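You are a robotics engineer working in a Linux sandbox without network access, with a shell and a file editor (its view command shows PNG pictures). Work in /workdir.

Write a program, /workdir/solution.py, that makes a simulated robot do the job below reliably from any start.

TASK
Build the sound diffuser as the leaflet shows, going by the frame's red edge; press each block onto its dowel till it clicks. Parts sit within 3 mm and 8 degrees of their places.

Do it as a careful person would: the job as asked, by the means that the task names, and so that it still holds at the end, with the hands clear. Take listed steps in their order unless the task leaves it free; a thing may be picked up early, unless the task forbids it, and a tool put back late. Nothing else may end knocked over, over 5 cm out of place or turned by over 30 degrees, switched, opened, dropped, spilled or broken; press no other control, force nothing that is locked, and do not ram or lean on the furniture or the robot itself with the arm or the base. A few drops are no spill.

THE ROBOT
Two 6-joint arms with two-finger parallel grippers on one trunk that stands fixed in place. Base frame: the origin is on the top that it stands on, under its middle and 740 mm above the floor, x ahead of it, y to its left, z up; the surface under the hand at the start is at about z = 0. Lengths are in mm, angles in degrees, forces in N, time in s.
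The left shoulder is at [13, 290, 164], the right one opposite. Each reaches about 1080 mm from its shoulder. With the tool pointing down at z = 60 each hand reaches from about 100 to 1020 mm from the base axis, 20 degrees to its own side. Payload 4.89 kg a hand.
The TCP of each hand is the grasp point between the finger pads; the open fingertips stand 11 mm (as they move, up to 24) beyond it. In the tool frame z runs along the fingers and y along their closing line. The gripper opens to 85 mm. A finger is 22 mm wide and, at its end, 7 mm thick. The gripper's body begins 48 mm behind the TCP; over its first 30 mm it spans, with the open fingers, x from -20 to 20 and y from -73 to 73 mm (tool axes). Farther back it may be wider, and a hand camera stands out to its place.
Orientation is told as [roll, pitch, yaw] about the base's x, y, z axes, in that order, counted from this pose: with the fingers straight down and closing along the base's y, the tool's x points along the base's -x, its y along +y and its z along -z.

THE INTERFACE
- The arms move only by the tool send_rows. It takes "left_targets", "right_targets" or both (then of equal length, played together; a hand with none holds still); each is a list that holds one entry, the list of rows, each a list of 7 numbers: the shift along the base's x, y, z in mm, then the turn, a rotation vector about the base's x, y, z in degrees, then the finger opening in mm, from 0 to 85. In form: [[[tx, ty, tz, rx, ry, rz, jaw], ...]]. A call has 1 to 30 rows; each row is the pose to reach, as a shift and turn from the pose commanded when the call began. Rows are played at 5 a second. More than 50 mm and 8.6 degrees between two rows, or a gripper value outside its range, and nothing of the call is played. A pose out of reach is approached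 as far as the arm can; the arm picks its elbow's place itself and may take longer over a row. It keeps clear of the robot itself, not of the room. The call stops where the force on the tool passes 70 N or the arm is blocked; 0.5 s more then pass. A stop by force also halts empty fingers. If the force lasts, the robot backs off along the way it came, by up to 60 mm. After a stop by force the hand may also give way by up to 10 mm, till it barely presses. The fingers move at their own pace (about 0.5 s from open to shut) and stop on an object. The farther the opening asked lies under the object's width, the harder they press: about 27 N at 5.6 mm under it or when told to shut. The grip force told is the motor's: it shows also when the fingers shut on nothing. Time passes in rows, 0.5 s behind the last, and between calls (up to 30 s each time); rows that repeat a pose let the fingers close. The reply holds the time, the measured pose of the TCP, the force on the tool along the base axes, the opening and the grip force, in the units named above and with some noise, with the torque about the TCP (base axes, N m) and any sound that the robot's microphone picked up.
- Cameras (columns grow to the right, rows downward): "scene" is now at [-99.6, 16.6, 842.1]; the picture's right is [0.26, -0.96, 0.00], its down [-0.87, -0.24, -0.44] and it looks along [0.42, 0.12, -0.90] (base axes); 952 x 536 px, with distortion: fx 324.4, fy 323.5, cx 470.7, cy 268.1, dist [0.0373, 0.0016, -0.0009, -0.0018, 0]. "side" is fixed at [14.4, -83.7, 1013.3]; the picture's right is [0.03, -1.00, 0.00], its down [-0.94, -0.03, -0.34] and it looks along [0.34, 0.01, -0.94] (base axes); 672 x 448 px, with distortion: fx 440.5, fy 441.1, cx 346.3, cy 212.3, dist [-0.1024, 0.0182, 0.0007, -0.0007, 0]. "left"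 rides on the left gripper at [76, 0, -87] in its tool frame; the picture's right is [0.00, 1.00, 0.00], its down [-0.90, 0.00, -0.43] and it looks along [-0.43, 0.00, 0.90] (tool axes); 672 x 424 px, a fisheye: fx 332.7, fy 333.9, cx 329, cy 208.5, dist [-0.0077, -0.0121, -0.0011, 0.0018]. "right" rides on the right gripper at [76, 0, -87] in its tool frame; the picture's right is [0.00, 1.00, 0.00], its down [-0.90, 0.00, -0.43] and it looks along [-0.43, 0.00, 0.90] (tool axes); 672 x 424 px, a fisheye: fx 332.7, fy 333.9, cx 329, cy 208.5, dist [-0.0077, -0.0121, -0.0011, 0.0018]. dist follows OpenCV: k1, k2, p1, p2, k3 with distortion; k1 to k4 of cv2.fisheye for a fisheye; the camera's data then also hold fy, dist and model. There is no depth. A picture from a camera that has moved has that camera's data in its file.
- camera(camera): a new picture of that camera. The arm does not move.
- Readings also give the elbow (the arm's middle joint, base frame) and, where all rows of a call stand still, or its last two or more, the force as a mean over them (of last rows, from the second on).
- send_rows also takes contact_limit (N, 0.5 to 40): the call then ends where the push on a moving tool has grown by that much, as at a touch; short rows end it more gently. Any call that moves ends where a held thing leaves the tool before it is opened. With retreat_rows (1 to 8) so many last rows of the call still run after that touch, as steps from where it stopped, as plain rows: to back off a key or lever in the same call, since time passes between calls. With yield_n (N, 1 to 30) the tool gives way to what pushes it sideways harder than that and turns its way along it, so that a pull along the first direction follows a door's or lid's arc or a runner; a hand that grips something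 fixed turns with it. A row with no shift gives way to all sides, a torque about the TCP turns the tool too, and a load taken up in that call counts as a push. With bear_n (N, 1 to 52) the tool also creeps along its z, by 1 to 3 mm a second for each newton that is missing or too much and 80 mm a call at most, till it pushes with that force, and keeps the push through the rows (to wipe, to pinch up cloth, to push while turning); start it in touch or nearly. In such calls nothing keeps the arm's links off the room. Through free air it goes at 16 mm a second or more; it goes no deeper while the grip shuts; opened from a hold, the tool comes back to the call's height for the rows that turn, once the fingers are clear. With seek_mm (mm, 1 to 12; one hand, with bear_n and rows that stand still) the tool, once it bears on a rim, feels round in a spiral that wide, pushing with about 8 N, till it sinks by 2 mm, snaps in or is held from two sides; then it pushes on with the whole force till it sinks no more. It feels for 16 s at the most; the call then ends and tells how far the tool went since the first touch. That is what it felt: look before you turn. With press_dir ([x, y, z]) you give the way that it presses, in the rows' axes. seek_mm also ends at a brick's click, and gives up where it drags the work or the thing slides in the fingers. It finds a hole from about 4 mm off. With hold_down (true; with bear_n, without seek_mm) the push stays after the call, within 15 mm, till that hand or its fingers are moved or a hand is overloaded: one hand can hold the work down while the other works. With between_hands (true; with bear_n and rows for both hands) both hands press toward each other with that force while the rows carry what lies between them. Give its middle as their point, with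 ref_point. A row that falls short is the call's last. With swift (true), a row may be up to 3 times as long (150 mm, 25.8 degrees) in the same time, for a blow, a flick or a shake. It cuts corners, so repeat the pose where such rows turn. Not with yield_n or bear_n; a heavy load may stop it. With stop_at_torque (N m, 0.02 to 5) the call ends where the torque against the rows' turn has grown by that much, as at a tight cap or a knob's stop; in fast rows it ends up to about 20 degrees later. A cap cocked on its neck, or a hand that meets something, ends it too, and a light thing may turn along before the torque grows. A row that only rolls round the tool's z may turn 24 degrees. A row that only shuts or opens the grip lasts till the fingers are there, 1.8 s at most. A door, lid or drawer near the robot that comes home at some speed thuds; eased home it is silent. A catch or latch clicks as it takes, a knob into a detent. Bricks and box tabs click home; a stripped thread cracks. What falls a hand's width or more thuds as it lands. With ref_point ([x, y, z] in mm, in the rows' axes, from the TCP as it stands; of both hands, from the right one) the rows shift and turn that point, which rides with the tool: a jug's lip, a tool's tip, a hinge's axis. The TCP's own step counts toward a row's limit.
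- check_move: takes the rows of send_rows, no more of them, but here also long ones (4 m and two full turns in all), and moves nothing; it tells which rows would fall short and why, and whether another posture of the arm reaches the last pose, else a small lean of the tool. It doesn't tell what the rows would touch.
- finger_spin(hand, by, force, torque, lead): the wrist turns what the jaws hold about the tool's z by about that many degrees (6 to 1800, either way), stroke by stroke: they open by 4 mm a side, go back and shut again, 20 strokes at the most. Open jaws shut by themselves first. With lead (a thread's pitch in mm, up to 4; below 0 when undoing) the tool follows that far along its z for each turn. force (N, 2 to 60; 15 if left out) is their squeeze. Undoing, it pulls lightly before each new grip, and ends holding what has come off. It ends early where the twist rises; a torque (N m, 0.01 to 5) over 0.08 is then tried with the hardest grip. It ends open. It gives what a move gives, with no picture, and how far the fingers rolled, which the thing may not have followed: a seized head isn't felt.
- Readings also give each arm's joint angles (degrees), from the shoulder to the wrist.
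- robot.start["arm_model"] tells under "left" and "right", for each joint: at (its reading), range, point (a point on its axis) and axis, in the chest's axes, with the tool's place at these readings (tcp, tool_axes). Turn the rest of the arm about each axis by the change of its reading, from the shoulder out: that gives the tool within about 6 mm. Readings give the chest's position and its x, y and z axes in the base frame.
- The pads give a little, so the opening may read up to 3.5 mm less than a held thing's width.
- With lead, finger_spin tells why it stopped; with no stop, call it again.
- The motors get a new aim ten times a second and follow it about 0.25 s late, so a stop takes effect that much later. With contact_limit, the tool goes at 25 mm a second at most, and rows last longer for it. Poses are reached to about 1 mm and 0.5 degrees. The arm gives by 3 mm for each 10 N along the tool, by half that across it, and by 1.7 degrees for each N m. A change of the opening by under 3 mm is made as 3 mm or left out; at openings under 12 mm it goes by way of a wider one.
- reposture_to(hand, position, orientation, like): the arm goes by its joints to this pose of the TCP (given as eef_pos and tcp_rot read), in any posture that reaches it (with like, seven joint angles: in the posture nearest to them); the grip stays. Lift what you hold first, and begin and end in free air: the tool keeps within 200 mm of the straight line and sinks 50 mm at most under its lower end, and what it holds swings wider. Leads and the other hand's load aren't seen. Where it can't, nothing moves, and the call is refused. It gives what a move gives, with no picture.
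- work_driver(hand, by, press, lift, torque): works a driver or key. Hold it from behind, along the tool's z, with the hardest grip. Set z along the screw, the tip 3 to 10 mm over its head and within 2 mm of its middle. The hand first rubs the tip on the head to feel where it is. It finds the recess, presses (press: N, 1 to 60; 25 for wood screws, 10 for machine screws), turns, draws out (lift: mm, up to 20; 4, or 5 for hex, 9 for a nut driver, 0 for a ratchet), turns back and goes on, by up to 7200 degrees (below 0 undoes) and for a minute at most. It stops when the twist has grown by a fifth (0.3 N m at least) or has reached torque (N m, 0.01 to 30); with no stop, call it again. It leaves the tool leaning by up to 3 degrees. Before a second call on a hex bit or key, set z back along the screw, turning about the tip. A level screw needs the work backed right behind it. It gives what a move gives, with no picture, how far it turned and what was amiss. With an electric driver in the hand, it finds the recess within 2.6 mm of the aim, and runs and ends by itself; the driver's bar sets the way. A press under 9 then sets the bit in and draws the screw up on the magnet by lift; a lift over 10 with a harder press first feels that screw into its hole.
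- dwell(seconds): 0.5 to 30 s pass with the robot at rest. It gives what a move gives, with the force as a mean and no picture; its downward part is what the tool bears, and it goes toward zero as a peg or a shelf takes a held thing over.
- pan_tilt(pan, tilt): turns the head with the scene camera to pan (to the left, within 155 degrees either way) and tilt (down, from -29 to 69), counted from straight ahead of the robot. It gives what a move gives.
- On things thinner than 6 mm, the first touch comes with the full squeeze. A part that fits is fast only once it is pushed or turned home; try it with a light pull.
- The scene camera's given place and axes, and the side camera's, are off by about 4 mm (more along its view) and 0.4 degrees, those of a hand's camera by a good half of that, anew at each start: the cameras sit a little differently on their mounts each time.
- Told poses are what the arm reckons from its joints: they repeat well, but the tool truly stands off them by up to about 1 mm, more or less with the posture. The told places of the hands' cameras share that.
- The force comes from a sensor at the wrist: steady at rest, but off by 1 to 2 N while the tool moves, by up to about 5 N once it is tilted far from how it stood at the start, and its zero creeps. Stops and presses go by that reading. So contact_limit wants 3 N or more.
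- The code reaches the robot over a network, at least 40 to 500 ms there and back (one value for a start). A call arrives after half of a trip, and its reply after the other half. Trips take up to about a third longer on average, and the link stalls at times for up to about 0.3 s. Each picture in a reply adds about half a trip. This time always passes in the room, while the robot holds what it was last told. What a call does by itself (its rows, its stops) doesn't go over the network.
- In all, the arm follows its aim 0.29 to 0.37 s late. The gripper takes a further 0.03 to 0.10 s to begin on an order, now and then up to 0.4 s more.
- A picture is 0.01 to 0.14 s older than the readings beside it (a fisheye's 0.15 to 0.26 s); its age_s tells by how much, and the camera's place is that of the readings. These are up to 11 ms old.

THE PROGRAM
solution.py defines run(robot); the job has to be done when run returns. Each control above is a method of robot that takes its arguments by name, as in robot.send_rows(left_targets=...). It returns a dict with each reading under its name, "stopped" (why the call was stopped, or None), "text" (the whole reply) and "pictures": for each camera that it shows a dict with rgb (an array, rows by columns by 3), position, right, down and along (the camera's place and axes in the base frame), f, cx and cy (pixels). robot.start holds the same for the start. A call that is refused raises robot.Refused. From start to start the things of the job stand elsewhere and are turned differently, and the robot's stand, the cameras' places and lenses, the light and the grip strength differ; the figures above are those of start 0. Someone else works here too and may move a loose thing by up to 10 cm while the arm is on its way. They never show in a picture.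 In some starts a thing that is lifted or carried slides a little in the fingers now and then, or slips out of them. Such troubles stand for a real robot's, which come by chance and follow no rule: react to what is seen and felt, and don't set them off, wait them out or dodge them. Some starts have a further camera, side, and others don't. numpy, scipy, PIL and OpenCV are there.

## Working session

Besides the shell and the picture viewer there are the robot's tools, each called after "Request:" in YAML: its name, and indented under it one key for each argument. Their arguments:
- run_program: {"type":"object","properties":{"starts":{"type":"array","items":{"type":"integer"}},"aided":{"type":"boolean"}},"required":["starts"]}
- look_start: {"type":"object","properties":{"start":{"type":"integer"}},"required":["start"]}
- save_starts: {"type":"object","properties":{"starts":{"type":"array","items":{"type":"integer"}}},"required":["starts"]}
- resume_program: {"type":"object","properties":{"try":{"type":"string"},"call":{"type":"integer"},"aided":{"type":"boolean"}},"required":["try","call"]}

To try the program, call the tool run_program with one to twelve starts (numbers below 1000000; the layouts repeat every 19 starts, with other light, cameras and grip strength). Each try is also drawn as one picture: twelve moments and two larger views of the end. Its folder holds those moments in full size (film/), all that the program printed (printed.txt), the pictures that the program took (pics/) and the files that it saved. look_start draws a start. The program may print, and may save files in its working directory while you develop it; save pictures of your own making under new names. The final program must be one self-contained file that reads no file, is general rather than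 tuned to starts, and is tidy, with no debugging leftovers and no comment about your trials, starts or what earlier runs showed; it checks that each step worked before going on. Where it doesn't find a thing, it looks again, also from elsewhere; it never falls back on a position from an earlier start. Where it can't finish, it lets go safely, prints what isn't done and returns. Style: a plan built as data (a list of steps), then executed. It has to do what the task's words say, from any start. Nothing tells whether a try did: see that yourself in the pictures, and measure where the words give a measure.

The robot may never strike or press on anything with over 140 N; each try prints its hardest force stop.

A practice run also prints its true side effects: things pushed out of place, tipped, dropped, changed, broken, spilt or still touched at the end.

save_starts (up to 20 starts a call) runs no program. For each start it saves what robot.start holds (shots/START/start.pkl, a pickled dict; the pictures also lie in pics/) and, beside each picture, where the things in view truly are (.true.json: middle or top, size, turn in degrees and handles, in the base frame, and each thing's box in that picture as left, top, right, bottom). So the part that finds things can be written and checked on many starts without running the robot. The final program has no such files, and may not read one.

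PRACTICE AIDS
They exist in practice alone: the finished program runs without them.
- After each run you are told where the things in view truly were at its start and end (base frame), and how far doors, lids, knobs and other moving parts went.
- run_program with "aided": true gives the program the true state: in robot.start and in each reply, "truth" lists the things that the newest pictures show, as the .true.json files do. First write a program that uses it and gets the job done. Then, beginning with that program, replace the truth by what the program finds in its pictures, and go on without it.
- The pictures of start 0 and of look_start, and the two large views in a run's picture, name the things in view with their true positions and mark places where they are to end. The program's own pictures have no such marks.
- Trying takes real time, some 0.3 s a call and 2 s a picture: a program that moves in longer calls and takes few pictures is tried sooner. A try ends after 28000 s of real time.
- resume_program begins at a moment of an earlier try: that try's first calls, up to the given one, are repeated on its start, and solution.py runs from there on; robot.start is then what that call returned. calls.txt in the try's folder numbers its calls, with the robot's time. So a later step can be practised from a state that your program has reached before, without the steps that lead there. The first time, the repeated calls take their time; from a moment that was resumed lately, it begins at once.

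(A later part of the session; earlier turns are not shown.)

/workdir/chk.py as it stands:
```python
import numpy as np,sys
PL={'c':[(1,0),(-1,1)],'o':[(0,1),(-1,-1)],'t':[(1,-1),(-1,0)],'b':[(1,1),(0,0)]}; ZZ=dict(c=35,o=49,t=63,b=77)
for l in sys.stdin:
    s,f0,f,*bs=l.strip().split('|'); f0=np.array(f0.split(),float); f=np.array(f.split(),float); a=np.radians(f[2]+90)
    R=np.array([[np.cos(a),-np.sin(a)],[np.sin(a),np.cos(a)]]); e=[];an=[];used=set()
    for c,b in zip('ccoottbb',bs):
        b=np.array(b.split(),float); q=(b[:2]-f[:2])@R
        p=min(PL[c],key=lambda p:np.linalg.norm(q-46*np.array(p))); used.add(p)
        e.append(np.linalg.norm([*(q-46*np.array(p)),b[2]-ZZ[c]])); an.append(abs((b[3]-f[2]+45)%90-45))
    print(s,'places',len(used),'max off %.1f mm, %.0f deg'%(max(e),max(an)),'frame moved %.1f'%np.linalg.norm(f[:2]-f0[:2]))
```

```bash
cd /workdir && sed -n 1500,1791p solution.py
```

```text
    # ---- handling a block

    def take(self, block, pick):
        """Grips the block and lifts it. Tells whether it did; it does not if a close look changes the plan."""
        hand = pick.hand
        hand.opening = pick.opening
        if not self.travel(hand, block.pose @ pick.grasp @ shift(z=-BACK_OFF)):
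            raise Mishap(f"there is no clear way to the {block.name}")
        view, planned = self.look(hand), block.pose
        self.refit(block, view, [4] * 6)
        choose_axis(block, [view], self.scene.things())
        read_bore(block, view, self.scene.things())
        off, askew = distance(planned, block.pose)
        if off > 4 or askew > 6:
            return False
        goal = block.pose @ pick.grasp
        hand.straight(goal @ shift(z=-BACK_OFF))
        block.handled += 1
        if hand.feel(goal, 6.0):
            hand.failures.append(goal)
            self.withdraw(hand)
            raise Mishap(f"the fingers met something on the way to the {block.name}")
        hand.set_jaw(GRIP)
        hand.held, hand.in_hand = block, inverse(hand.pose) @ block.pose
        if not hand.gripping:
            hand.failures.append(goal)
            block.bore_known = False
            self.let_go(hand, pick.opening - block.width_in(hand.in_hand))
            self.withdraw(hand)
            raise Mishap(f"the fingers did not close on the {block.name}")
        hand.straight(self.planner.lifted(hand, block, hand.aim), 15.0)
        self.look(hand)
        return True

    def withdraw(self, hand):
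        hand.straight(hand.aim @ shift(z=-BACK_OFF))

    def let_go(self, hand, play):
        """Opens the fingers till they are wider than the block by play."""
        block, in_hand = hand.held, hand.in_hand
        block.pose = hand.pose @ in_hand
        hand.held = hand.in_hand = None
        hand.set_jaw(min(block.width_in(in_hand) + play, OPEN))

    def set_down(self, hand):
        """Leaves the held block on the bare mat, in the best posture that the hand can give it."""
        block = hand.held
        spots = self.scene.spots(block)
        rests = (rest for posture in POSTURES
                 for rest in itertools.islice(self.planner.rests(hand, block, hand.in_hand, spots, posture), 25))
        rest = next((rest for rest in rests if self.travel(hand, raised(rest, LIFT) @ inverse(hand.in_hand))), None)
        if rest is None:
            raise Mishap(f"there is no room to set down the {block.name}")
        self.look(hand)
        for _ in range(3):
            goal = rest @ inverse(hand.in_hand)
            touched = hand.feel(raised(goal, 12), 8.0) or hand.feel(raised(goal, -8), 4.0, 2.0)
            self.look(hand)
            if touched and abs((block.pose - rest)[2, 3]) < 9:
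                break
        else:
            self.scene.bare &= np.linalg.norm(GROUND - rest[:3, 3] * [1, 1, 0], axis=-1) > 25
            raise Mishap(f"the {block.name} did not come to rest on the mat")
        self.let_go(hand, 25.0)
        self.withdraw(hand)

    def lower(self, hand, seat, dither):
        """Lowers the held block past its neighbours and onto its dowel. Tells whether it went all the way."""
        block, frame = hand.held, self.scene.frame
        tops = {FLOOR_TOP + rider.height for rider in frame.riders
                if np.abs(rider.seat - seat)[:2, 3].max() < 1.5 * PITCH}

        def pose_at(height, level):
            aside = shift(*dither, height - FLOOR_TOP) @ self.planner.leeway(block, seat, level)
            return frame.pose @ aside @ seat @ inverse(hand.in_hand)

        def down():
            return hand.clicked or hand.gripping and hand.pose[2, 3] < pose_at(FLOOR_TOP + 6, DOWEL_TOP)[2, 3]

        for level in sorted(tops | {DOWEL_TOP}, reverse=True):
            if hand.feel(pose_at(level + 4, level), 6.0):
                return down()
            hand.square_up()
            if level > DOWEL_TOP and hand.feel(pose_at(level - 6, level), 5.0, 2.0):
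                return down()
        if not hand.feel(pose_at(DOWEL_TOP - 10, DOWEL_TOP), 12.0, 1.5):
            hand.feel(pose_at(FLOOR_TOP - 4, DOWEL_TOP), 7.0, 2.0)
        if hand.gripping and not down():
            hand.seek()
        return down()

    def mount(self, hand, place):
        """Sets the held block onto the dowel at this place and lets go."""
        block, frame = hand.held, self.scene.frame
        seat = next((seat for seat in self.planner.seats(hand, block, hand.in_hand, place)
                     if self.travel(hand, self.over(seat) @ inverse(hand.in_hand))), None)
        if seat is None:
            raise Mishap(f"the {block.name} cannot be brought over its dowel")
        hand.clicked = False
        for dither in DITHER:
            self.refit(frame, self.look(hand), [5, 5, 1.0, 0.1, 0.1, 3])
            if not any(np.allclose(seat, other) for other in self.planner.seats(hand, block, hand.in_hand, place)):
                raise Mishap(f"the {block.name} has shifted too far in the hand")
            start = hand.aim
            if self.lower(hand, seat, dither):
                break
            hand.straight(raised(hand.aim, start[2, 3] - hand.aim[2, 3]), 10.0)
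        else:
            block.bore_known = False
            raise Mishap(f"the {block.name} does not go onto its dowel")
        block.seat = seat
        frame.riders.append(block)
        self.let_go(hand, RELEASE - WIDTH)
        frame.move(frame.pose)
        hand.straight(raised(hand.aim, OVERLAP + 22))
        block.pressed = block.clicked = hand.clicked

    def press_home(self, block):
        """Presses on the mounted block's top with the shut fingers, ever harder till it clicks."""
        tops = block.pose @ shift(z=block.height / 2 + fingertip(0.0)) @ QUARTERS @ TOOL_DOWN
        for hand in sorted(self.hands, key=lambda hand: hand.parked):
            hand.opening, hand.clicked = 0.0, False
            top = next((top for top in tops[np.argsort(self.planner.effort(hand, tops))]
                        if self.travel(hand, raised(top, 14))), None)
            if top is not None:
                break
            hand.opening = OPEN
        else:
            raise Mishap(f"no hand reaches the top of the {block.name}")
        if not hand.feel(raised(top, -8), 6.0, 2.5) and not hand.clicked:
            raise Mishap(f"the {block.name} is not on its dowel")
        for force in PRESSES:
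            if not hand.clicked:
                hand.press(force)
        block.pressed, block.clicked = True, hand.clicked
        hand.opening = OPEN
        hand.straight(raised(top, 50))

    # ---- choosing what to do

    def workable(self, block, pick, goals):
        """Whether the hand gets to the pick, and from there with the block to one of the first few goals."""
        hand, grip = pick.hand, block.pose @ pick.grasp
        return (any(self.planner.route(hand, self.planner.lifted(hand, block, grip), goal @ pick.grasp, GRIP,
                                       block, inverse(pick.grasp)) for goal in itertools.islice(goals, 3))
                and self.planner.route(hand, hand.aim, grip @ shift(z=-BACK_OFF), pick.opening) is not None)

    def over(self, seat):
        """The pose in which a block waits over its seat, clear of all that is on the frame."""
        top = max([DOWEL_TOP] + [FLOOR_TOP + rider.height for rider in self.scene.frame.riders])
        return raised(self.scene.frame.pose @ seat, top + 22 - FLOOR_TOP)

    def mounting_pick(self, block, place):
        """A way to take the upright block from which the same hand can set it onto its dowel."""
        for pick in self.planner.picks(block, top_grasps(block)) if block.upright else []:
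            seats = self.planner.seats(pick.hand, block, inverse(pick.grasp), place)
            if self.workable(block, pick, map(self.over, seats)):
                return pick
        return None

    def moving_pick(self, block, grasps, posture):
        """A way to take the block from which the same hand can leave it on the bare mat in this posture."""
        pick_slant = np.degrees(np.arccos(np.clip(-(block.pose @ grasps)[:, 2, 2], -1, 1)))
        rest_slant = np.abs(np.degrees(np.arccos(np.clip(-grasps[:, 2, 2], -1, 1))) - posture)
        backed = np.linalg.norm(grasps[:, :2, 3], axis=1) / np.maximum(np.linalg.norm(grasps[:, :2, 2], axis=1), 0.1)
        costs = (pick_slant ** 2 + rest_slant ** 2) / 1500 + np.abs(grasps[:, 2, 3]) / 25 + backed / 12
        spots, usable = self.scene.spots(block), rest_slant < 91
        for pick in self.planner.picks(block, grasps[usable], costs[usable])[:80]:
            rests = self.planner.rests(pick.hand, block, inverse(pick.grasp), spots, posture)
            if self.workable(block, pick, (raised(rest, LIFT) for rest in rests)):
                return pick
        return None

    def move_aside(self, block):
        """Moves the block to the bare mat, upright if that can be done. Tells whether there was a way."""
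        if not (block.bore_known or block.upright):
            self.inspect(block)
        picks = (self.moving_pick(block, grasps, posture)
                 for grasps in (side_grasps(block), end_grasps(block), side_grasps(block, backs=(28,)))
                 for posture in POSTURES)
        pick = next(filter(None, picks), None)
        if pick and self.take(block, pick):
            self.set_down(pick.hand)
        return pick is not None

    def shove(self, block):
        """Pushes a block that is too hemmed in to be gripped out into the open. Tells whether there was a way."""
        for hand, start, way in self.planner.shoves(block):
            hand.opening = 0.0
            if self.travel(hand, raised(start, 2 * LIFT)):
                self.scene.certain = False
                hand.failures.append(start)
                if not hand.feel(start, 6.0):
                    hand.feel(shift(*way) @ start, 6.0)
                    hand.straight(shift(*-8 * unit(way)) @ hand.aim)
                return True
            hand.opening = OPEN
        return False

    def advance(self, step):
        """Makes one move toward the step: presses or mounts a block, stands one up, or clears the way to one."""
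        if self.rider_at(step.place):
            return self.press_home(self.rider_at(step.place))
        blocks = sorted((block for block in self.scene.loose() if block.colour == step.colour),
                        key=lambda block: (block.handled // 4, not block.upright))
        for block in blocks:
            pick = self.mounting_pick(block, step.place)
            if pick:
                if self.take(block, pick):
                    self.mount(pick.hand, step.place)
                return
            if self.move_aside(block):
                return
        gaps = {other: box_gaps(other.pose[None], other.half, stacked(bodies(blocks)), 999.0).min()
                for other in self.scene.loose() if other not in blocks}
        others = sorted(gaps, key=lambda other: gaps[other] + 100 * other.handled)[:3]
        if not (any(self.move_aside(other) for other in others if gaps[other] < 70)
                or any(map(self.shove, blocks)) or any(map(self.move_aside, others))):
            raise Mishap(f"no {step.colour} block can be reached")

    def empty(self, hand):
        """Sets down what the hand holds, if need be just where it is, and lifts the hand clear."""
        if hand.held and hand.gripping:
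            with contextlib.suppress(Mishap):
                self.rise(hand, 220.0)
                self.set_down(hand)
        if hand.held:
            if hand.gripping:
                hand.feel(raised(hand.aim, -hand.aim[2, 3]), 4.0)
            self.let_go(hand, RELEASE - WIDTH)
        self.rise(hand, SAFE_LEVEL if self.calibrated else 400.0)
        hand.opening = OPEN

    def recover(self):
        """Gets the hands empty and clear, and finds all things anew."""
        for hand in self.hands:
            self.empty(hand)
            if not self.calibrated:
                hand.standby = hand.joints
        if not self.calibrated:
            with contextlib.suppress(Mishap):
                self.park(self.hands[0])
            for hand in reversed(self.hands):
                self.park(hand)
        self.survey()

    def rider_at(self, place):
        return next((rider for rider in self.scene.frame.riders
                     if np.allclose(rider.seat[:2, 3], np.multiply(place, PITCH))), None)

    def carry_out(self, step):
        """Works at the step till its block is on the dowel and pressed home. Tells whether it came to that."""
        self.planner.whim, vain_surveys = 0.0, 0
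        for hand in self.hands:
            hand.failures.clear()
        for _ in range(MOVES_PER_STEP):
            try:
                if not self.scene.certain:
                    if vain_surveys == SURVEYS:
                        break
                    vain_surveys += 1
                    self.recover()
                    vain_surveys = 0
                self.advance(step)
            except (Mishap, self.robot.Refused) as mishap:
                print(f"The {step.colour} block for {step.place}: {mishap}.")
                self.scene.certain = False
                self.planner.whim += 0.15
            if self.rider_at(step.place) and self.rider_at(step.place).pressed:
                return True
        return False

    def finish(self):
        """Gets both hands empty and out of the way."""
        for hand in self.hands:
            with contextlib.suppress(Mishap, self.robot.Refused):
                if not hand.parked:
                    self.empty(hand)
                    self.park(hand)


def run(robot):
    builder = Builder(robot)
    for step in PLAN:
        if not builder.carry_out(step):
            break
    builder.finish()
    for step in PLAN:
        block = builder.rider_at(step.place)
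        if not (block and block.clicked):
            print(f"Not done: the {step.colour} block for {step.place} "
                  + ("has not clicked." if block else "is not on its dowel."))
```

Request:
run_program:
  starts: [129,130,131,132,133,134,135,136,137]

```text
start 129: the program ran to its end; ended at 726 s after 329 calls; force stops 0; side effects: none; picture: runs/035_start129/film.png
truly, at the start (base frame, mm): diffuser frame middle [296.0, 47.0, 18.0], turned -92.0 degrees; cream diffuser block middle [198.0, 211.0, 28.0], turned -130.0 degrees; cream diffuser block middle [214.0, -139.0, 28.0], turned -99.0 degrees; orange diffuser block middle [393.0, 241.0, 31.0], turned 165.0 degrees; orange diffuser block middle [220.0, -241.0, 31.0], turned 86.0 degrees; teal diffuser block middle [304.0, 208.0, 56.0], turned -85.0 degrees; teal diffuser block middle [333.0, -118.0, 31.0], turned 116.0 degrees; brown diffuser block middle [341.0, 319.0, 31.0], turned 69.0 degrees; brown diffuser block middle [384.0, -237.0, 31.0], turned 169.0 degrees; diffuser leaflet middle [566.0, 48.0, 133.0], turned -93.0 degrees; first block board middle [299.0, 251.0, 4.0], turned -89.0 degrees; second block board middle [299.0, -188.0, 4.0], turned -94.0 degrees
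truly, at the end (base frame, mm): diffuser frame middle [294.0, 46.0, 18.0], turned -91.0 degrees; cream diffuser block middle [340.0, 45.0, 35.0], turned -91.0 degrees; cream diffuser block middle [249.0, 94.0, 35.0], turned 87.0 degrees; orange diffuser block middle [295.0, 93.0, 49.0], turned -2.0 degrees; orange diffuser block middle [246.0, 1.0, 49.0], turned -1.0 degrees; teal diffuser block middle [339.0, -1.0, 63.0], turned -91.0 degrees; teal diffuser block middle [248.0, 48.0, 63.0], turned 178.0 degrees; brown diffuser block middle [294.0, 46.0, 77.0], turned -1.0 degrees; brown diffuser block middle [341.0, 91.0, 77.0], turned 88.0 degrees

start 130: the program ran to its end; ended at 776 s after 367 calls; force stops 0; side effects: none; picture: runs/035_start130/film.png
truly, at the start (base frame, mm): diffuser frame middle [271.0, 52.0, 18.0], turned -6.0 degrees; cream diffuser block middle [364.0, 209.0, 28.0], turned -31.0 degrees; cream diffuser block middle [202.0, -107.0, 28.0], turned 31.0 degrees; orange diffuser block middle [277.0, 311.0, 31.0], turned 72.0 degrees; orange diffuser block middle [195.0, -198.0, 31.0], turned -79.0 degrees; teal diffuser block middle [295.0, 236.0, 56.0], turned -86.0 degrees; teal diffuser block middle [319.0, -105.0, 31.0], turned 119.0 degrees; brown diffuser block middle [344.0, 307.0, 31.0], turned 87.0 degrees; brown diffuser block middle [388.0, -235.0, 31.0], turned -81.0 degrees; diffuser leaflet middle [569.0, 123.0, 133.0], turned -94.0 degrees; second block board middle [289.0, -169.0, 4.0], turned -82.0 degrees
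truly, at the end (base frame, mm): diffuser frame middle [270.0, 53.0, 18.0], turned -6.0 degrees; cream diffuser block middle [275.0, 99.0, 35.0], turned 85.0 degrees; cream diffuser block middle [220.0, 12.0, 35.0], turned -6.0 degrees; orange diffuser block middle [312.0, 3.0, 49.0], turned -6.0 degrees; orange diffuser block middle [224.0, 58.0, 49.0], turned 174.0 degrees; teal diffuser block middle [321.0, 95.0, 63.0], turned -96.0 degrees; teal diffuser block middle [266.0, 7.0, 63.0], turned -96.0 degrees; brown diffuser block middle [270.0, 53.0, 77.0], turned -5.0 degrees; brown diffuser block middle [229.0, 104.0, 77.0], turned -6.0 degrees
The cream block for (1, 0): the right hand was stopped in row 9 (right hand): the held thing left the tool; the commanded pose is now the measured one.

start 131: the program ran to its end; ended at 842 s after 345 calls; force stops 0; side effects: none; picture: runs/035_start131/film.png
truly, at the start (base frame, mm): diffuser frame middle [321.0, 0.0, 18.0], turned 108.0 degrees; cream diffuser block middle [300.0, 260.0, 28.0], turned 168.0 degrees; cream diffuser block middle [327.0, -311.0, 27.0], turned -142.0 degrees; orange diffuser block middle [193.0, 270.0, 31.0], turned 94.0 degrees; orange diffuser block middle [213.0, -258.0, 31.0], turned -149.0 degrees; teal diffuser block middle [309.0, 179.0, 56.0], turned -89.0 degrees; teal diffuser block middle [347.0, -220.0, 31.0], turned -87.0 degrees; brown diffuser block middle [378.0, 261.0, 70.0], turned -100.0 degrees; brown diffuser block middle [415.0, -247.0, 31.0], turned -70.0 degrees; diffuser leaflet middle [570.0, -10.0, 133.0], turned -90.0 degrees; second block board middle [330.0, -225.0, 4.0], turned -90.0 degrees; first block board middle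 [306.0, 222.0, 4.0], turned -93.0 degrees
truly, at the end (base frame, mm): diffuser frame middle [320.0, 0.0, 18.0], turned 108.0 degrees; cream diffuser block middle [378.0, -30.0, 35.0], turned -72.0 degrees; cream diffuser block middle [276.0, -14.0, 35.0], turned -162.0 degrees; orange diffuser block middle [334.0, -44.0, 49.0], turned -162.0 degrees; orange diffuser block middle [350.0, 58.0, 49.0], turned 18.0 degrees; teal diffuser block middle [262.0, 30.0, 63.0], turned 18.0 degrees; teal diffuser block middle [364.0, 14.0, 63.0], turned 18.0 degrees; brown diffuser block middle [290.0, -58.0, 77.0], turned 108.0 degrees; brown diffuser block middle [320.0, 0.0, 77.0], turned 18.0 degrees

start 132: the program ran to its end; ended at 1140 s after 419 calls; force stops 0; side effects: none; picture: runs/035_start132/film.png
truly, at the start (base frame, mm): diffuser frame middle [332.0, 70.0, 18.0], turned -90.0 degrees; cream diffuser block middle [188.0, 225.0, 27.0], turned 106.0 degrees; cream diffuser block middle [213.0, -254.0, 28.0], turned -20.0 degrees; orange diffuser block middle [228.0, 328.0, 31.0], turned -103.0 degrees; orange diffuser block middle [404.0, -232.0, 31.0], turned 54.0 degrees; teal diffuser block middle [326.0, 217.0, 56.0], turned -88.0 degrees; teal diffuser block middle [299.0, -213.0, 31.0], turned 152.0 degrees; brown diffuser block middle [328.0, 293.0, 31.0], turned 151.0 degrees; brown diffuser block middle [394.0, -111.0, 31.0], turned 83.0 degrees; diffuser leaflet middle [570.0, 50.0, 133.0], turned -92.0 degrees
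truly, at the end (base frame, mm): diffuser frame middle [332.0, 70.0, 18.0], turned -90.0 degrees; cream diffuser block middle [378.0, 70.0, 35.0], turned -90.0 degrees; cream diffuser block middle [286.0, 116.0, 35.0], turned -90.0 degrees; orange diffuser block middle [332.0, 116.0, 49.0], turned 89.0 degrees; orange diffuser block middle [286.0, 24.0, 49.0], turned -90.0 degrees; teal diffuser block middle [378.0, 23.0, 63.0], turned -90.0 degrees; teal diffuser block middle [286.0, 70.0, 63.0], turned 180.0 degrees; brown diffuser block middle [332.0, 70.0, 77.0], turned 0.0 degrees; brown diffuser block middle [379.0, 116.0, 77.0], turned 0.0 degrees
The cream block for (1, 0): the right hand was stopped in row 4 (right hand): the held thing left the tool; the commanded pose is now the measured one.
The orange block for (0, 1): there is no room to set down the orange block.

start 133: the program ran to its end; ended at 929 s after 397 calls; force stops 0; side effects: none; picture: runs/035_start133/film.png
truly, at the start (base frame, mm): diffuser frame middle [325.0, 40.0, 18.0], turned -98.0 degrees; cream diffuser block middle [234.0, 213.0, 28.0], turned -99.0 degrees; cream diffuser block middle [242.0, -132.0, 28.0], turned -95.0 degrees; orange diffuser block middle [233.0, 311.0, 31.0], turned 4.0 degrees; orange diffuser block middle [394.0, -143.0, 31.0], turned 33.0 degrees; teal diffuser block middle [327.0, 212.0, 56.0], turned -87.0 degrees; teal diffuser block middle [319.0, -198.0, 31.0], turned -100.0 degrees; brown diffuser block middle [370.0, 294.0, 31.0], turned 120.0 degrees; brown diffuser block middle [400.0, -218.0, 70.0], turned -94.0 degrees; diffuser leaflet middle [580.0, 55.0, 133.0], turned -89.0 degrees; first block board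 middle [323.0, 255.0, 4.0], turned -91.0 degrees; second block board middle [330.0, -175.0, 4.0], turned -90.0 degrees
truly, at the end (base frame, mm): diffuser frame middle [324.0, 40.0, 18.0], turned -98.0 degrees; cream diffuser block middle [370.0, 33.0, 35.0], turned -98.0 degrees; cream diffuser block middle [285.0, 92.0, 35.0], turned -98.0 degrees; orange diffuser block middle [272.0, 1.0, 49.0], turned 82.0 degrees; orange diffuser block middle [331.0, 86.0, 49.0], turned 82.0 degrees; teal diffuser block middle [363.0, -13.0, 63.0], turned -98.0 degrees; teal diffuser block middle [279.0, 47.0, 63.0], turned 82.0 degrees; brown diffuser block middle [324.0, 40.0, 77.0], turned -8.0 degrees; brown diffuser block middle [377.0, 79.0, 77.0], turned 81.0 degrees
The cream block for (-1, 1): the right hand was stopped in row 22 (right hand): the held thing left the tool; the commanded pose is now the measured one.
The teal block for (-1, 0): the left hand was stopped in row 4 (left hand): the held thing left the tool; the commanded pose is now the measured one.

start 134: the program ran to its end; ended at 775 s after 352 calls; force stops 0; side effects: none; picture: runs/035_start134/film.png
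truly, at the start (base frame, mm): diffuser frame middle [304.0, 37.0, 18.0], turned -92.0 degrees; cream diffuser block middle [355.0, 189.0, 27.0], turned -56.0 degrees; cream diffuser block middle [250.0, -100.0, 28.0], turned -10.0 degrees; orange diffuser block middle [251.0, 320.0, 31.0], turned -1.0 degrees; orange diffuser block middle [202.0, -212.0, 31.0], turned 89.0 degrees; teal diffuser block middle [272.0, 245.0, 56.0], turned -94.0 degrees; teal diffuser block middle [352.0, -109.0, 31.0], turned 64.0 degrees; brown diffuser block middle [368.0, 284.0, 31.0], turned 69.0 degrees; brown diffuser block middle [399.0, -183.0, 31.0], turned 0.0 degrees; diffuser leaflet middle [570.0, 40.0, 133.0], turned -90.0 degrees; second block board middle [320.0, -181.0, 4.0], turned -95.0 degrees; first block board middle [273.0, 288.0, 4.0], turned -98.0 degrees
truly, at the end (base frame, mm): diffuser frame middle [303.0, 37.0, 18.0], turned -92.0 degrees; cream diffuser block middle [258.0, 84.0, 35.0], turned 178.0 degrees; cream diffuser block middle [349.0, 35.0, 35.0], turned -2.0 degrees; orange diffuser block middle [255.0, -8.0, 49.0], turned -91.0 degrees; orange diffuser block middle [304.0, 83.0, 49.0], turned -92.0 degrees; teal diffuser block middle [348.0, -11.0, 63.0], turned -92.0 degrees; teal diffuser block middle [257.0, 38.0, 63.0], turned -1.0 degrees; brown diffuser block middle [351.0, 81.0, 77.0], turned -1.0 degrees; brown diffuser block middle [303.0, 37.0, 77.0], turned 89.0 degrees

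start 135: the program ran to its end; ended at 169 s after 74 calls; force stops 0; side effects: none; picture: runs/035_start135/film.png
truly, at the start (base frame, mm): diffuser frame middle [222.0, 94.0, 18.0], turned -95.0 degrees; cream diffuser block middle [136.0, 263.0, 26.0], turned 74.0 degrees; cream diffuser block middle [145.0, -71.0, 25.0], turned 85.0 degrees; orange diffuser block middle [231.0, 339.0, 31.0], turned 13.0 degrees; orange diffuser block middle [153.0, -200.0, 31.0], turned -120.0 degrees; teal diffuser block middle [274.0, 255.0, 56.0], turned -89.0 degrees; teal diffuser block middle [263.0, -59.0, 31.0], turned 136.0 degrees; brown diffuser block middle [327.0, 363.0, 31.0], turned 101.0 degrees; brown diffuser block middle [352.0, -157.0, 31.0], turned -175.0 degrees; diffuser leaflet middle [532.0, 107.0, 133.0], turned -90.0 degrees
truly, at the end (base frame, mm): diffuser frame middle [222.0, 94.0, 18.0], turned -95.0 degrees; cream diffuser block middle [74.0, 277.0, 20.0], turned 76.0 degrees; cream diffuser block middle [268.0, 90.0, 35.0], turned -95.0 degrees; orange diffuser block middle [231.0, 339.0, 31.0], turned 14.0 degrees; orange diffuser block middle [153.0, -200.0, 31.0], turned -119.0 degrees; teal diffuser block middle [274.0, 255.0, 56.0], turned -89.0 degrees; teal diffuser block middle [263.0, -59.0, 31.0], turned 137.0 degrees; brown diffuser block middle [327.0, 363.0, 31.0], turned 99.0 degrees; brown diffuser block middle [352.0, -157.0, 31.0], turned -172.0 degrees; first block board middle [272.0, 298.0, 4.0], turned -93.0 degrees
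The cream block for (-1, 1): the fingers met something on the way to the cream block.
The cream block for (-1, 1): the right hand has no clear way back.
The cream block for (-1, 1): the right hand has no clear way back.
The cream block for (-1, 1): the right hand has no clear way back.
Not done: the cream block for (-1, 1) is not on its dowel.
Not done: the orange block for (0, 1) is not on its dowel.
Not done: the orange block for (-1, -1) is not on its dowel.
Not done: the teal block for (1, -1) is not on its dowel.
Not done: the teal block for (-1, 0) is not on its dowel.
Not done: the brown block for (1, 1) is not on its dowel.
Not done: the brown block for (0, 0) is not on its dowel.

start 136: the program ran to its end; ended at 900 s after 386 calls; force stops 0; side effects: none; picture: runs/035_start136/film.png
truly, at the start (base frame, mm): diffuser frame middle [246.0, 46.0, 18.0], turned 72.0 degrees; cream diffuser block middle [219.0, 212.0, 28.0], turned -54.0 degrees; cream diffuser block middle [397.0, -160.0, 28.0], turned -10.0 degrees; orange diffuser block middle [195.0, 319.0, 29.0], turned 180.0 degrees; orange diffuser block middle [207.0, -224.0, 31.0], turned 170.0 degrees; teal diffuser block middle [335.0, 212.0, 56.0], turned -86.0 degrees; teal diffuser block middle [328.0, -134.0, 56.0], turned -78.0 degrees; brown diffuser block middle [315.0, 324.0, 31.0], turned 136.0 degrees; brown diffuser block middle [365.0, -262.0, 30.0], turned -86.0 degrees; diffuser leaflet middle [580.0, 22.0, 133.0], turned -88.0 degrees; second block board middle [327.0, -178.0, 4.0], turned -85.0 degrees; first block board middle [330.0, 255.0, 4.0], turned -90.0 degrees
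truly, at the end (base frame, mm): diffuser frame middle [244.0, 45.0, 18.0], turned 70.0 degrees; cream diffuser block middle [272.0, -15.0, 35.0], turned 162.0 degrees; cream diffuser block middle [201.0, 60.0, 35.0], turned 160.0 degrees; orange diffuser block middle [228.0, 1.0, 49.0], turned 70.0 degrees; orange diffuser block middle [304.0, 72.0, 49.0], turned -20.0 degrees; teal diffuser block middle [288.0, 29.0, 63.0], turned 159.0 degrees; teal diffuser block middle [217.0, 104.0, 63.0], turned -20.0 degrees; brown diffuser block middle [185.0, 17.0, 77.0], turned -109.0 degrees; brown diffuser block middle [244.0, 45.0, 77.0], turned 70.0 degrees
The orange block for (0, 1): the orange block has moved.

start 137: the program ran to its end; ended at 939 s after 374 calls; force stops 0; side effects: none; picture: runs/035_start137/film.png
truly, at the start (base frame, mm): diffuser frame middle [193.0, 82.0, 18.0], turned -93.0 degrees; cream diffuser block middle [179.0, 296.0, 28.0], turned -106.0 degrees; cream diffuser block middle [352.0, -83.0, 28.0], turned -17.0 degrees; orange diffuser block middle [172.0, 367.0, 31.0], turned -136.0 degrees; orange diffuser block middle [206.0, -214.0, 29.0], turned -99.0 degrees; teal diffuser block middle [271.0, 284.0, 56.0], turned -94.0 degrees; teal diffuser block middle [241.0, -93.0, 31.0], turned -135.0 degrees; brown diffuser block middle [317.0, 349.0, 31.0], turned 125.0 degrees; brown diffuser block middle [369.0, -200.0, 31.0], turned -28.0 degrees; diffuser leaflet middle [530.0, 103.0, 133.0], turned -89.0 degrees; second block board middle [271.0, -134.0, 4.0], turned -99.0 degrees
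truly, at the end (base frame, mm): diffuser frame middle [193.0, 82.0, 18.0], turned -93.0 degrees; cream diffuser block middle [239.0, 79.0, 35.0], turned 177.0 degrees; cream diffuser block middle [149.0, 130.0, 35.0], turned 87.0 degrees; orange diffuser block middle [144.0, 38.0, 49.0], turned -2.0 degrees; orange diffuser block middle [195.0, 128.0, 49.0], turned -93.0 degrees; teal diffuser block middle [236.0, 33.0, 63.0], turned -93.0 degrees; teal diffuser block middle [147.0, 84.0, 63.0], turned 177.0 degrees; brown diffuser block middle [241.0, 125.0, 77.0], turned 177.0 degrees; brown diffuser block middle [193.0, 82.0, 77.0], turned 178.0 degrees
```

```bash
cd /workdir && head -c 1500 runs/034_start128/calls.txt; echo; ls shots | tr '\n' ' '; echo; ls shots/1 shots/1/pics; cat shots/1/pics/*scene*.true.json | head -c 2500
```

```text
1 2.2 s send_rows
2 4.6 s send_rows
3 9.2 s send_rows
4 14.4 s send_rows
5 20.0 s send_rows
6 22.0 s send_rows
7 22.4 s camera
8 27.2 s send_rows
9 27.6 s camera
10 32.4 s send_rows
11 32.8 s camera
12 36.4 s send_rows
13 36.8 s camera
14 42.0 s send_rows
15 42.4 s camera
16 47.5 s send_rows
17 48.0 s camera
18 54.6 s send_rows
19 56.6 s send_rows
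20 62.1 s send_rows
21 64.1 s send_rows
22 64.6 s camera
23 69.3 s send_rows
24 69.8 s camera
25 74.5 s send_rows
26 74.9 s camera
27 78.5 s send_rows
28 78.9 s camera
29 84.0 s send_rows
30 84.5 s camera
31 89.6 s send_rows
32 90.1 s camera
33 100.1 s send_rows
34 103.8 s send_rows
35 104.3 s camera
36 106.6 s send_rows
37 110.6 s send_rows
38 112.4 s send_rows
39 114.8 s send_rows
40 115.2 s camera
41 120.6 s send_rows
42 125.3 s send_rows
43 125.8 s camera
44 128.3 s send_rows
45 131.4 s send_rows
46 134.1 s send_rows
47 135.9 s send_rows
48 138.1 s send_rows
49 141.8 s send_rows
50 145.6 s send_rows
51 146.0 s camera
52 148.3 s send_rows
53 152.3 s send_rows
54 154.1 s send_rows
55 156.5 s send_rows
56 156.9 s camera
57 160.5 s send_rows
58 162.5 s send_rows
59 163.0 s camera
60 166.2 s send_rows
61 169.4 s send_rows
62 172.2 s send_rows
63 173.9 s send_rows
64 176.1 s send_rows
65 178.1 s send_rows
66 180.1 s send_rows
67 182.7 s send_rows
68 185.5 s send_rows
69 187.8 s send_rows
70 193.9 s send_rows
71 195.5 s send_rows
72 200.3 s send_rows
73 200.8 s camera
74 211.1 s send_rows
75 215.5 s send_rows
76 215.9 s camera
77 218.2
0 1 10 11 12 13 14 15 16 17 18 2 3 4 5 6 7 8 9 
shots/1:
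pics
start.pkl

shots/1/pics:
000_left.json
000_left.png
000_left.true.json
000_right.json
000_right.png
000_right.true.json
000_scene.json
000_scene.png
000_scene.true.json
000_side.json
000_side.png
000_side.true.json
{"time_s": 0.0, "things": [{"name": "diffuser frame", "centre": [304.0, 37.0, 18.0], "size": [180.0, 180.0, 35.0], "yaw": -92.0, "tilt": 0, "foot_top_z": [0.0, 35.0], "box": [434, 274, 510, 345]}, {"name": "cream diffuser block", "centre": [355.0, 189.0, 27.0], "size": [45.0, 45.0, 40.0], "yaw": -56.0, "tilt": 14, "foot_top_z": [0.0, 54.0], "box": [409, 271, 432, 296]}, {"name": "cream diffuser block", "centre": [250.0, -100.0, 28.0], "size": [45.0, 45.0, 40.0], "yaw": -10.0, "tilt": 0, "foot_top_z": [8.0, 48.0], "box": [514, 316, 537, 342]}, {"name": "orange diffuser block", "centre": [251.0, 320.0, 31.0], "size": [45.0, 45.0, 68.0], "yaw": -1.0, "tilt": 90, "foot_top_z": [8.0, 53.0], "box": [349, 298, 375, 329]}, {"name": "orange diffuser block", "centre": [202.0, -212.0, 31.0], "size": [45.0, 45.0, 68.0], "yaw": 89.0, "tilt": 90, "foot_top_z": [8.0, 53.0], "box": [553, 332, 591, 371]}, {"name": "teal diffuser block", "centre": [272.0, 245.0, 56.0], "size": [45.0, 45.0, 96.0], "yaw": -94.0, "tilt": 0, "foot_top_z": [8.0, 104.0], "box": [376, 286, 405, 321]}, {"name": "teal diffuser block", "centre": [352.0, -109.0, 31.0], "size": [45.0, 45.0, 96.0], "yaw": 64.0, "tilt": 90, "foot_top_z": [8.0, 53.0], "box": [517, 273, 544, 314]}, {"name": "brown diffuser block", "centre": [368.0, 284.0, 31.0], "size": [45.0, 45.0, 124.0], "yaw": 69.0, "tilt": 90, "foot_top_z": [8.0, 53.0], "box": [361, 260, 410, 292]}, {"name": "brown diffuser block", "centre": [399.0, -183.0, 31.0], "size": [45.0, 45.0, 124.0], "yaw": 0.0, "tilt": 90, "foot_top_z": [8.0, 53.0], "box":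 [540, 256, 575, 305]}, {"name": "diffuser leaflet", "centre": [570.0, 40.0, 133.0], "size": [420.0, 193.0, 265.0], "yaw": -90.0, "tilt": 0, "foot_top_z": [0.0, 265.0], "box": [403, 145, 569, 263]}, {"name": "second block board", "centre": [320.0, -181.0, 4.0], "size": [160.0, 250.0, 8.0], "yaw": -95.0, "tilt": 0, "foot_top_z": [0.0, 8.0], "box": [520, 266, 587, 362]}]}
```

View /workdir/runs/035_start135/film.png

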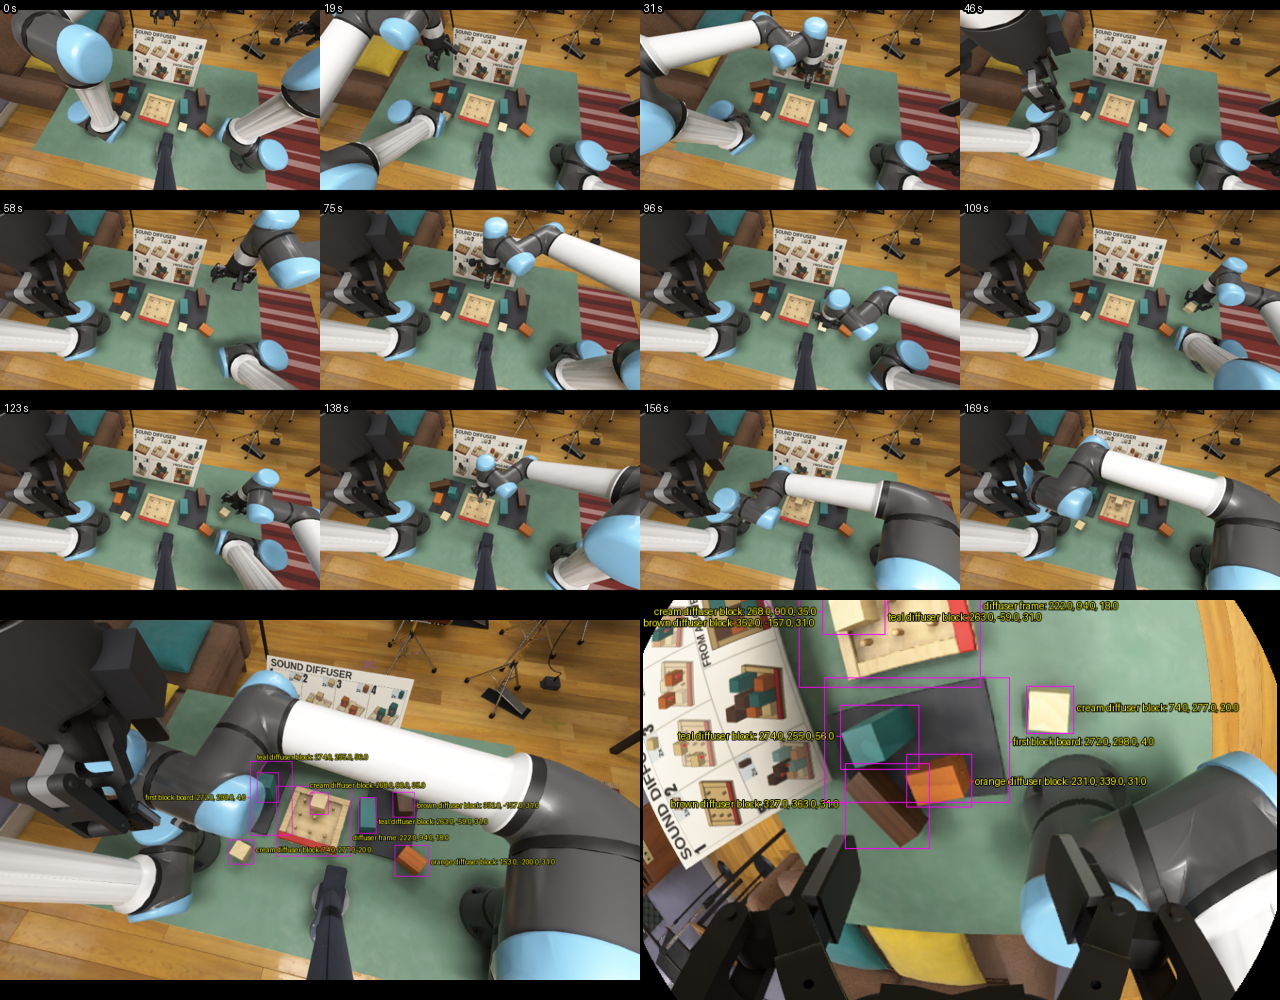

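```bash
cd /workdir && cat runs/035_start135/calls.txt | tail -30; ls runs/035_start135/pics | tail; ls runs/035_start135/film; cat dev_tail.py; cat mk.sh; cat mkres.py; ls src
```

```text
45 114.0 s send_rows
46 116.3 s send_rows
47 116.4 s camera
48 118.0 s send_rows
49 119.8 s send_rows
50 121.8 s send_rows
51 123.3 s send_rows
52 123.4 s camera
53 125.0 s send_rows
54 128.7 s send_rows
55 130.0 s send_rows
56 131.9 s send_rows
57 132.0 s camera
58 137.7 s send_rows
59 138.9 s send_rows
60 140.4 s send_rows
61 140.5 s camera
62 142.3 s send_rows
63 143.6 s send_rows
64 146.3 s send_rows
65 148.7 s send_rows
66 149.9 s send_rows
67 151.6 s send_rows
68 155.7 s send_rows
69 159.6 s send_rows
70 159.7 s camera
71 161.3 s send_rows
72 164.5 s send_rows
73 166.4 s send_rows
74 168.9 s send_rows
062_right.json
062_right.png
068_right.json
068_right.png
074_right.json
074_right.png
079_right.json
079_right.png
090_right.json
090_right.png
00_0s.png
01_19s.png
02_31s.png
03_46s.png
04_58s.png
05_75s.png
06_96s.png
07_109s.png
08_123s.png
09_138s.png
10_156s.png
11_169s.png


# ======== development logging
import time as _time, pickle as _pickle
np.set_printoptions(precision=2,suppress=True,linewidth=200)
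_LOG=open('log.txt','w'); _N=[0]; _T=[0.]; _SNAP=[]
def _log(*a):
    print('%d t%.0f'%(_N[0],_T[0]),*a,file=_LOG,flush=True)
class _Proxy:
    def __init__(s,r): s._r=r; s.start=r.start; s.Refused=r.Refused
    def __getattr__(s,n):
        f=getattr(s._r,n)
        def g(**k):
            if _N[0]>1500: raise SystemExit('too long')
            _N[0]+=1; r=f(**k); _T[0]=r.get('time_s',_T[0]); s.last=r
            if n=='send_rows':
                h='left' if 'left_targets' in k else 'right'
                o={a:b for a,b in k.items() if 'targets' not in a}
                _log('   rows',h[0],len(k[h+'_targets'][0]),o or '',r[h+'_eef_pos'],r[h+'_tcp_rot'],'F',r[h+'_contact_force'],'gap',r[h+'_finger_gap'],(r['stopped'] or '').replace('the force on the tool changed by as much as was asked','CONTACT').split('; the commanded')[0].split('hand): ')[-1][:90],[l for l in r['text'].splitlines() if l.startswith('heard')] or '')
            return r
        return g
def _state(B):
    sc=B.scene
    return dict(things=[(t.name,t.pose,getattr(t,'seat',None),getattr(t,'bore_known',None)) for t in [sc.frame,sc.leaflet]+sc.blocks],area=np.packbits(sc.area),bare=np.packbits(sc.bare),certain=sc.certain,
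        hands={h.name:dict(reply={k:v for k,v in h.reply.items() if k.startswith(h.name)},aim=h.aim,opening=h.opening,lens=h.lens,standby=h.standby,mount=h.camera.mount,mat=h.camera.mat,held=h.held and sc.blocks.index(h.held),in_hand=h.in_hand) for h in B.hands})
def _wrap(cls,name,after=None):
    f=getattr(cls,name)
    def g(self,*a,**k):
        _log(name,*[getattr(x,'name',x if isinstance(x,(tuple,bool,str)) and not isinstance(x,Pick) else '') for x in a]); t=_time.process_time()
        if name in('advance','recover'): _SNAP.append((name,_N[0],_state(self)))
        try: r=f(self,*a,**k)
        except Mishap as m:
            if not getattr(m,'told',0): _log('!!',name,m); m.told=1
            raise
        if after: after(self,r,*a)
        return r
    setattr(cls,name,g)
_pc=Builder.picture
def _picture(self,hand):
    v=_pc(self,hand); _SNAP.append(('picture',_N[0],_state(self),hand.name)); return v
Builder.picture=_picture
def _sv(self,r):
    for t in self.scene.movable(): _log('    ',t.name,t.pose[:3,3],t.pose[:3,2])
def _lk(self,v,hand):
    if hand.held: _log('     inhand',hand.in_hand[:3,3],hand.in_hand[:3,2],hand.in_hand[:3,0])
for _n in('inspect','take','set_down','mount','lower','press_home','recover','advance','move_aside'): _wrap(Builder,_n)
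_wrap(Builder,'survey',_sv); _wrap(Builder,'look',_lk)
_rf=Builder.refit
def _refit(self,t,v,slack):
    p=t.pose
    try: _rf(self,t,v,slack)
    finally: _log('     refit',t.name,*(() if t.pose is None else (step_between(p,t.pose),'sharp %.2f'%sharpness(t,[v],self.scene.things(),2.0)))); _SNAP.append(('refit',_N[0],_state(self)))
Builder.refit=_refit
_hc=hole_contrast
def hole_contrast(b,e,v,o):
    r=_hc(b,e,v,o)
    if r is not None:
        _log('     hole',b.name,e,'%.2f'%r)
        g=np.arange(-24,24,.6); U,V=np.meshgrid(g,g)
        cv2.imwrite('hole_%d_%s_%.2f.png'%(_N[0],b.colour,r),v.colours_at(v.project(apply(b.pose,np.stack([U,V,0*U+e*b.height/2],-1)))).clip(0,255)[:,:,::-1].astype(np.uint8))
    return r
_mi=measure_in_hand
def measure_in_hand(b,v,t):
    r=_mi(b,v,t); _log('     inhand sharp %.2f'%r); return r
_run=run
def run(robot):
    try: _run(_Proxy(robot))
    except SystemExit as e: print('dev cut:',e)
    finally: _log('end cpu %.0f'%_time.process_time()); _pickle.dump(_SNAP,open('snap.pkl','wb'))
cd /workdir
python3 - <<'P'
parts=['p0_head','p1_geom','p2_arm','p3_see','p5_find','p4_hand','p6_plan','p7_work']
open('lib.py','w').write('\n\n\n'.join(open(f'src/{p}.py').read().strip('\n') for p in parts)+'\n')
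P
cat lib.py dev_tail.py > solution.py
# solution.py that takes up a dev snapshot: python3 mkres.py run call [kind]
import sys,os,pickle,base64,zlib
os.system('sh mk.sh')
S=pickle.load(open(sys.argv[1]+'/snap.pkl','rb')); s=[s for s in S if s[1]==int(sys.argv[2]) and s[0] in('advance','recover')][0]
open('solution.py','a').write('''
import base64,zlib
_ST=_pickle.loads(zlib.decompress(base64.b64decode(%r)))
_bi=Builder.__init__
def _init(B,robot):
    robot.start=dict(robot.start); pics={n:dict(position=[0,0,0],right=X,down=Y,along=Z) for n in('left','right')}; robot.start['pictures']=pics
    for k,v in _pickle.loads(zlib.decompress(base64.b64decode(%r))).items(): robot.start.setdefault(k,v)
    _bi(B,robot); sc=B.scene; B.calibrated=True
    for t,(n,p,seat,bk) in zip([sc.frame,sc.leaflet]+sc.blocks,_ST['things']):
        t.pose=p
        if isinstance(t,Block):
            t.seat=seat; t.bore_known=bk
            if seat is not None: sc.frame.riders.append(t); t.pressed=t.clicked=True
    for k in('area','bare'): setattr(sc,k,np.unpackbits(_ST[k])[:sc.area.size].reshape(sc.area.shape).astype(bool))
    sc.certain=_ST['certain']
    for h in B.hands:
        d=_ST['hands'][h.name]; h.aim=d['aim']; h.opening=d['opening']; h.lens=d['lens']; h.standby=d['standby']; h.camera.mount=d['mount']; h.camera.mat=d['mat']
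        h.held=None if d['held'] is None else sc.blocks[d['held']]; h.in_hand=d['in_hand']
Builder.__init__=_init
_co=Builder.carry_out
Builder.carry_out=lambda B,st: True if B.rider_at(st.place) else _co(B,st)
'''%(base64.b64encode(zlib.compress(pickle.dumps(s[2]))),base64.b64encode(zlib.compress(pickle.dumps({k:v for k,v in pickle.load(open('shots/%d/start.pkl'%(int(sys.argv[1].split('start')[1])%19),'rb')).items() if k in('arm_model','chest position')})))))
p0_head.py
p1_geom.py
p2_arm.py
p3_see.py
p4_hand.py
p5_find.py
p6_plan.py
p7_work.py
```

View /workdir/runs/035_start135/pics/090_right.png

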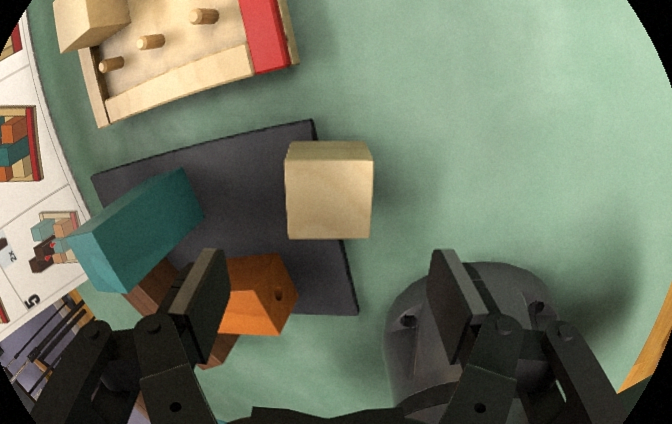

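View /workdir/runs/035_start135/film/10_156s.png

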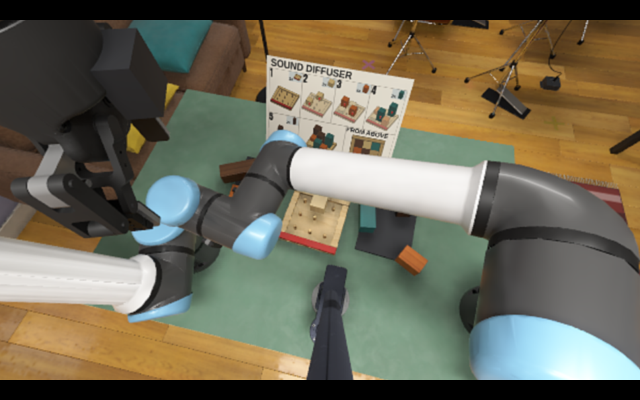

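```bash
cd /workdir && cat runs/035_start135/pics/090_right.json; ls runs/035_start135/pics; python chk.py <<'EOF'
129|296 47|294 46 -91|340 45 35 -91|249 94 35 87|295 93 49 -2|246 1 49 -1|339 -1 63 -91|248 48 63 178|294 46 77 -1|341 91 77 88
130|271 52|270 53 -6|275 99 35 85|220 12 35 -6|312 3 49 -6|224 58 49 174|321 95 63 -96|266 7 63 -96|270 53 77 -5|229 104 77 -6
131|321 0|320 0 108|378 -30 35 -72|276 -14 35 -162|334 -44 49 -162|350 58 49 18|262 30 63 18|364 14 63 18|290 -58 77 108|320 0 77 18
132|332 70|332 70 -90|378 70 35 -90|286 116 35 -90|332 116 49 89|286 24 49 -90|378 23 63 -90|286 70 63 180|332 70 77 0|379 116 77 0
133|325 40|324 40 -98|370 33 35 -98|285 92 35 -98|272 1 49 82|331 86 49 82|363 -13 63 -98|279 47 63 82|324 40 77 -8|377 79 77 81
134|304 37|303 37 -92|258 84 35 178|349 35 35 -2|255 -8 49 -91|304 83 49 -92|348 -11 63 -92|257 38 63 -1|351 81 77 -1|303 37 77 89
136|246 46|244 45 70|272 -15 35 162|201 60 35 160|228 1 49 70|304 72 49 -20|288 29 63 159|217 104 63 -20|185 17 77 -109|244 45 77 70
137|193 82|193 82 -93|239 79 35 177|149 130 35 87|144 38 49 -2|195 128 49 -93|236 33 63 -93|147 84 63 177|241 125 77 177|193 82 77 178
EOF
```

```text
{"position": [69.5, 191.2, 195.1], "right": [-0.9265, 0.2756, -0.2562], "down": [0.1279, 0.8711, 0.4742], "along": [0.3538, 0.4065, -0.8423], "f": 332.7, "cx": 329.0, "cy": 208.5, "fy": 333.9, "dist": [-0.0077, -0.0121, -0.0011, 0.0018], "model": "fisheye", "age_s": 0.234}000_left.json
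000_left.png
000_right.json
000_right.png
000_scene.json
000_scene.png
000_side.json
000_side.png
009_left.json
009_left.png
012_left.json
012_left.png
014_left.json
014_left.png
017_left.json
017_left.png
019_left.json
019_left.png
022_left.json
022_left.png
029_right.json
029_right.png
032_right.json
032_right.png
034_right.json
034_right.png
037_right.json
037_right.png
039_right.json
039_right.png
042_right.json
042_right.png
048_right.json
048_right.png
054_right.json
054_right.png
058_right.json
058_right.png
062_right.json
062_right.png
068_right.json
068_right.png
074_right.json
074_right.png
079_right.json
079_right.png
090_right.json
090_right.png
129 places 8 max off 1.2 mm, 2 deg frame moved 2.2
130 places 8 max off 1.2 mm, 1 deg frame moved 1.4
131 places 8 max off 0.5 mm, 0 deg frame moved 1.0
132 places 8 max off 1.0 mm, 1 deg frame moved 0.0
133 places 8 max off 1.1 mm, 1 deg frame moved 1.0
134 places 8 max off 0.9 mm, 1 deg frame moved 1.0
136 places 8 max off 1.2 mm, 2 deg frame moved 2.2
137 places 8 max off 0.8 mm, 1 deg frame moved 0.0
```

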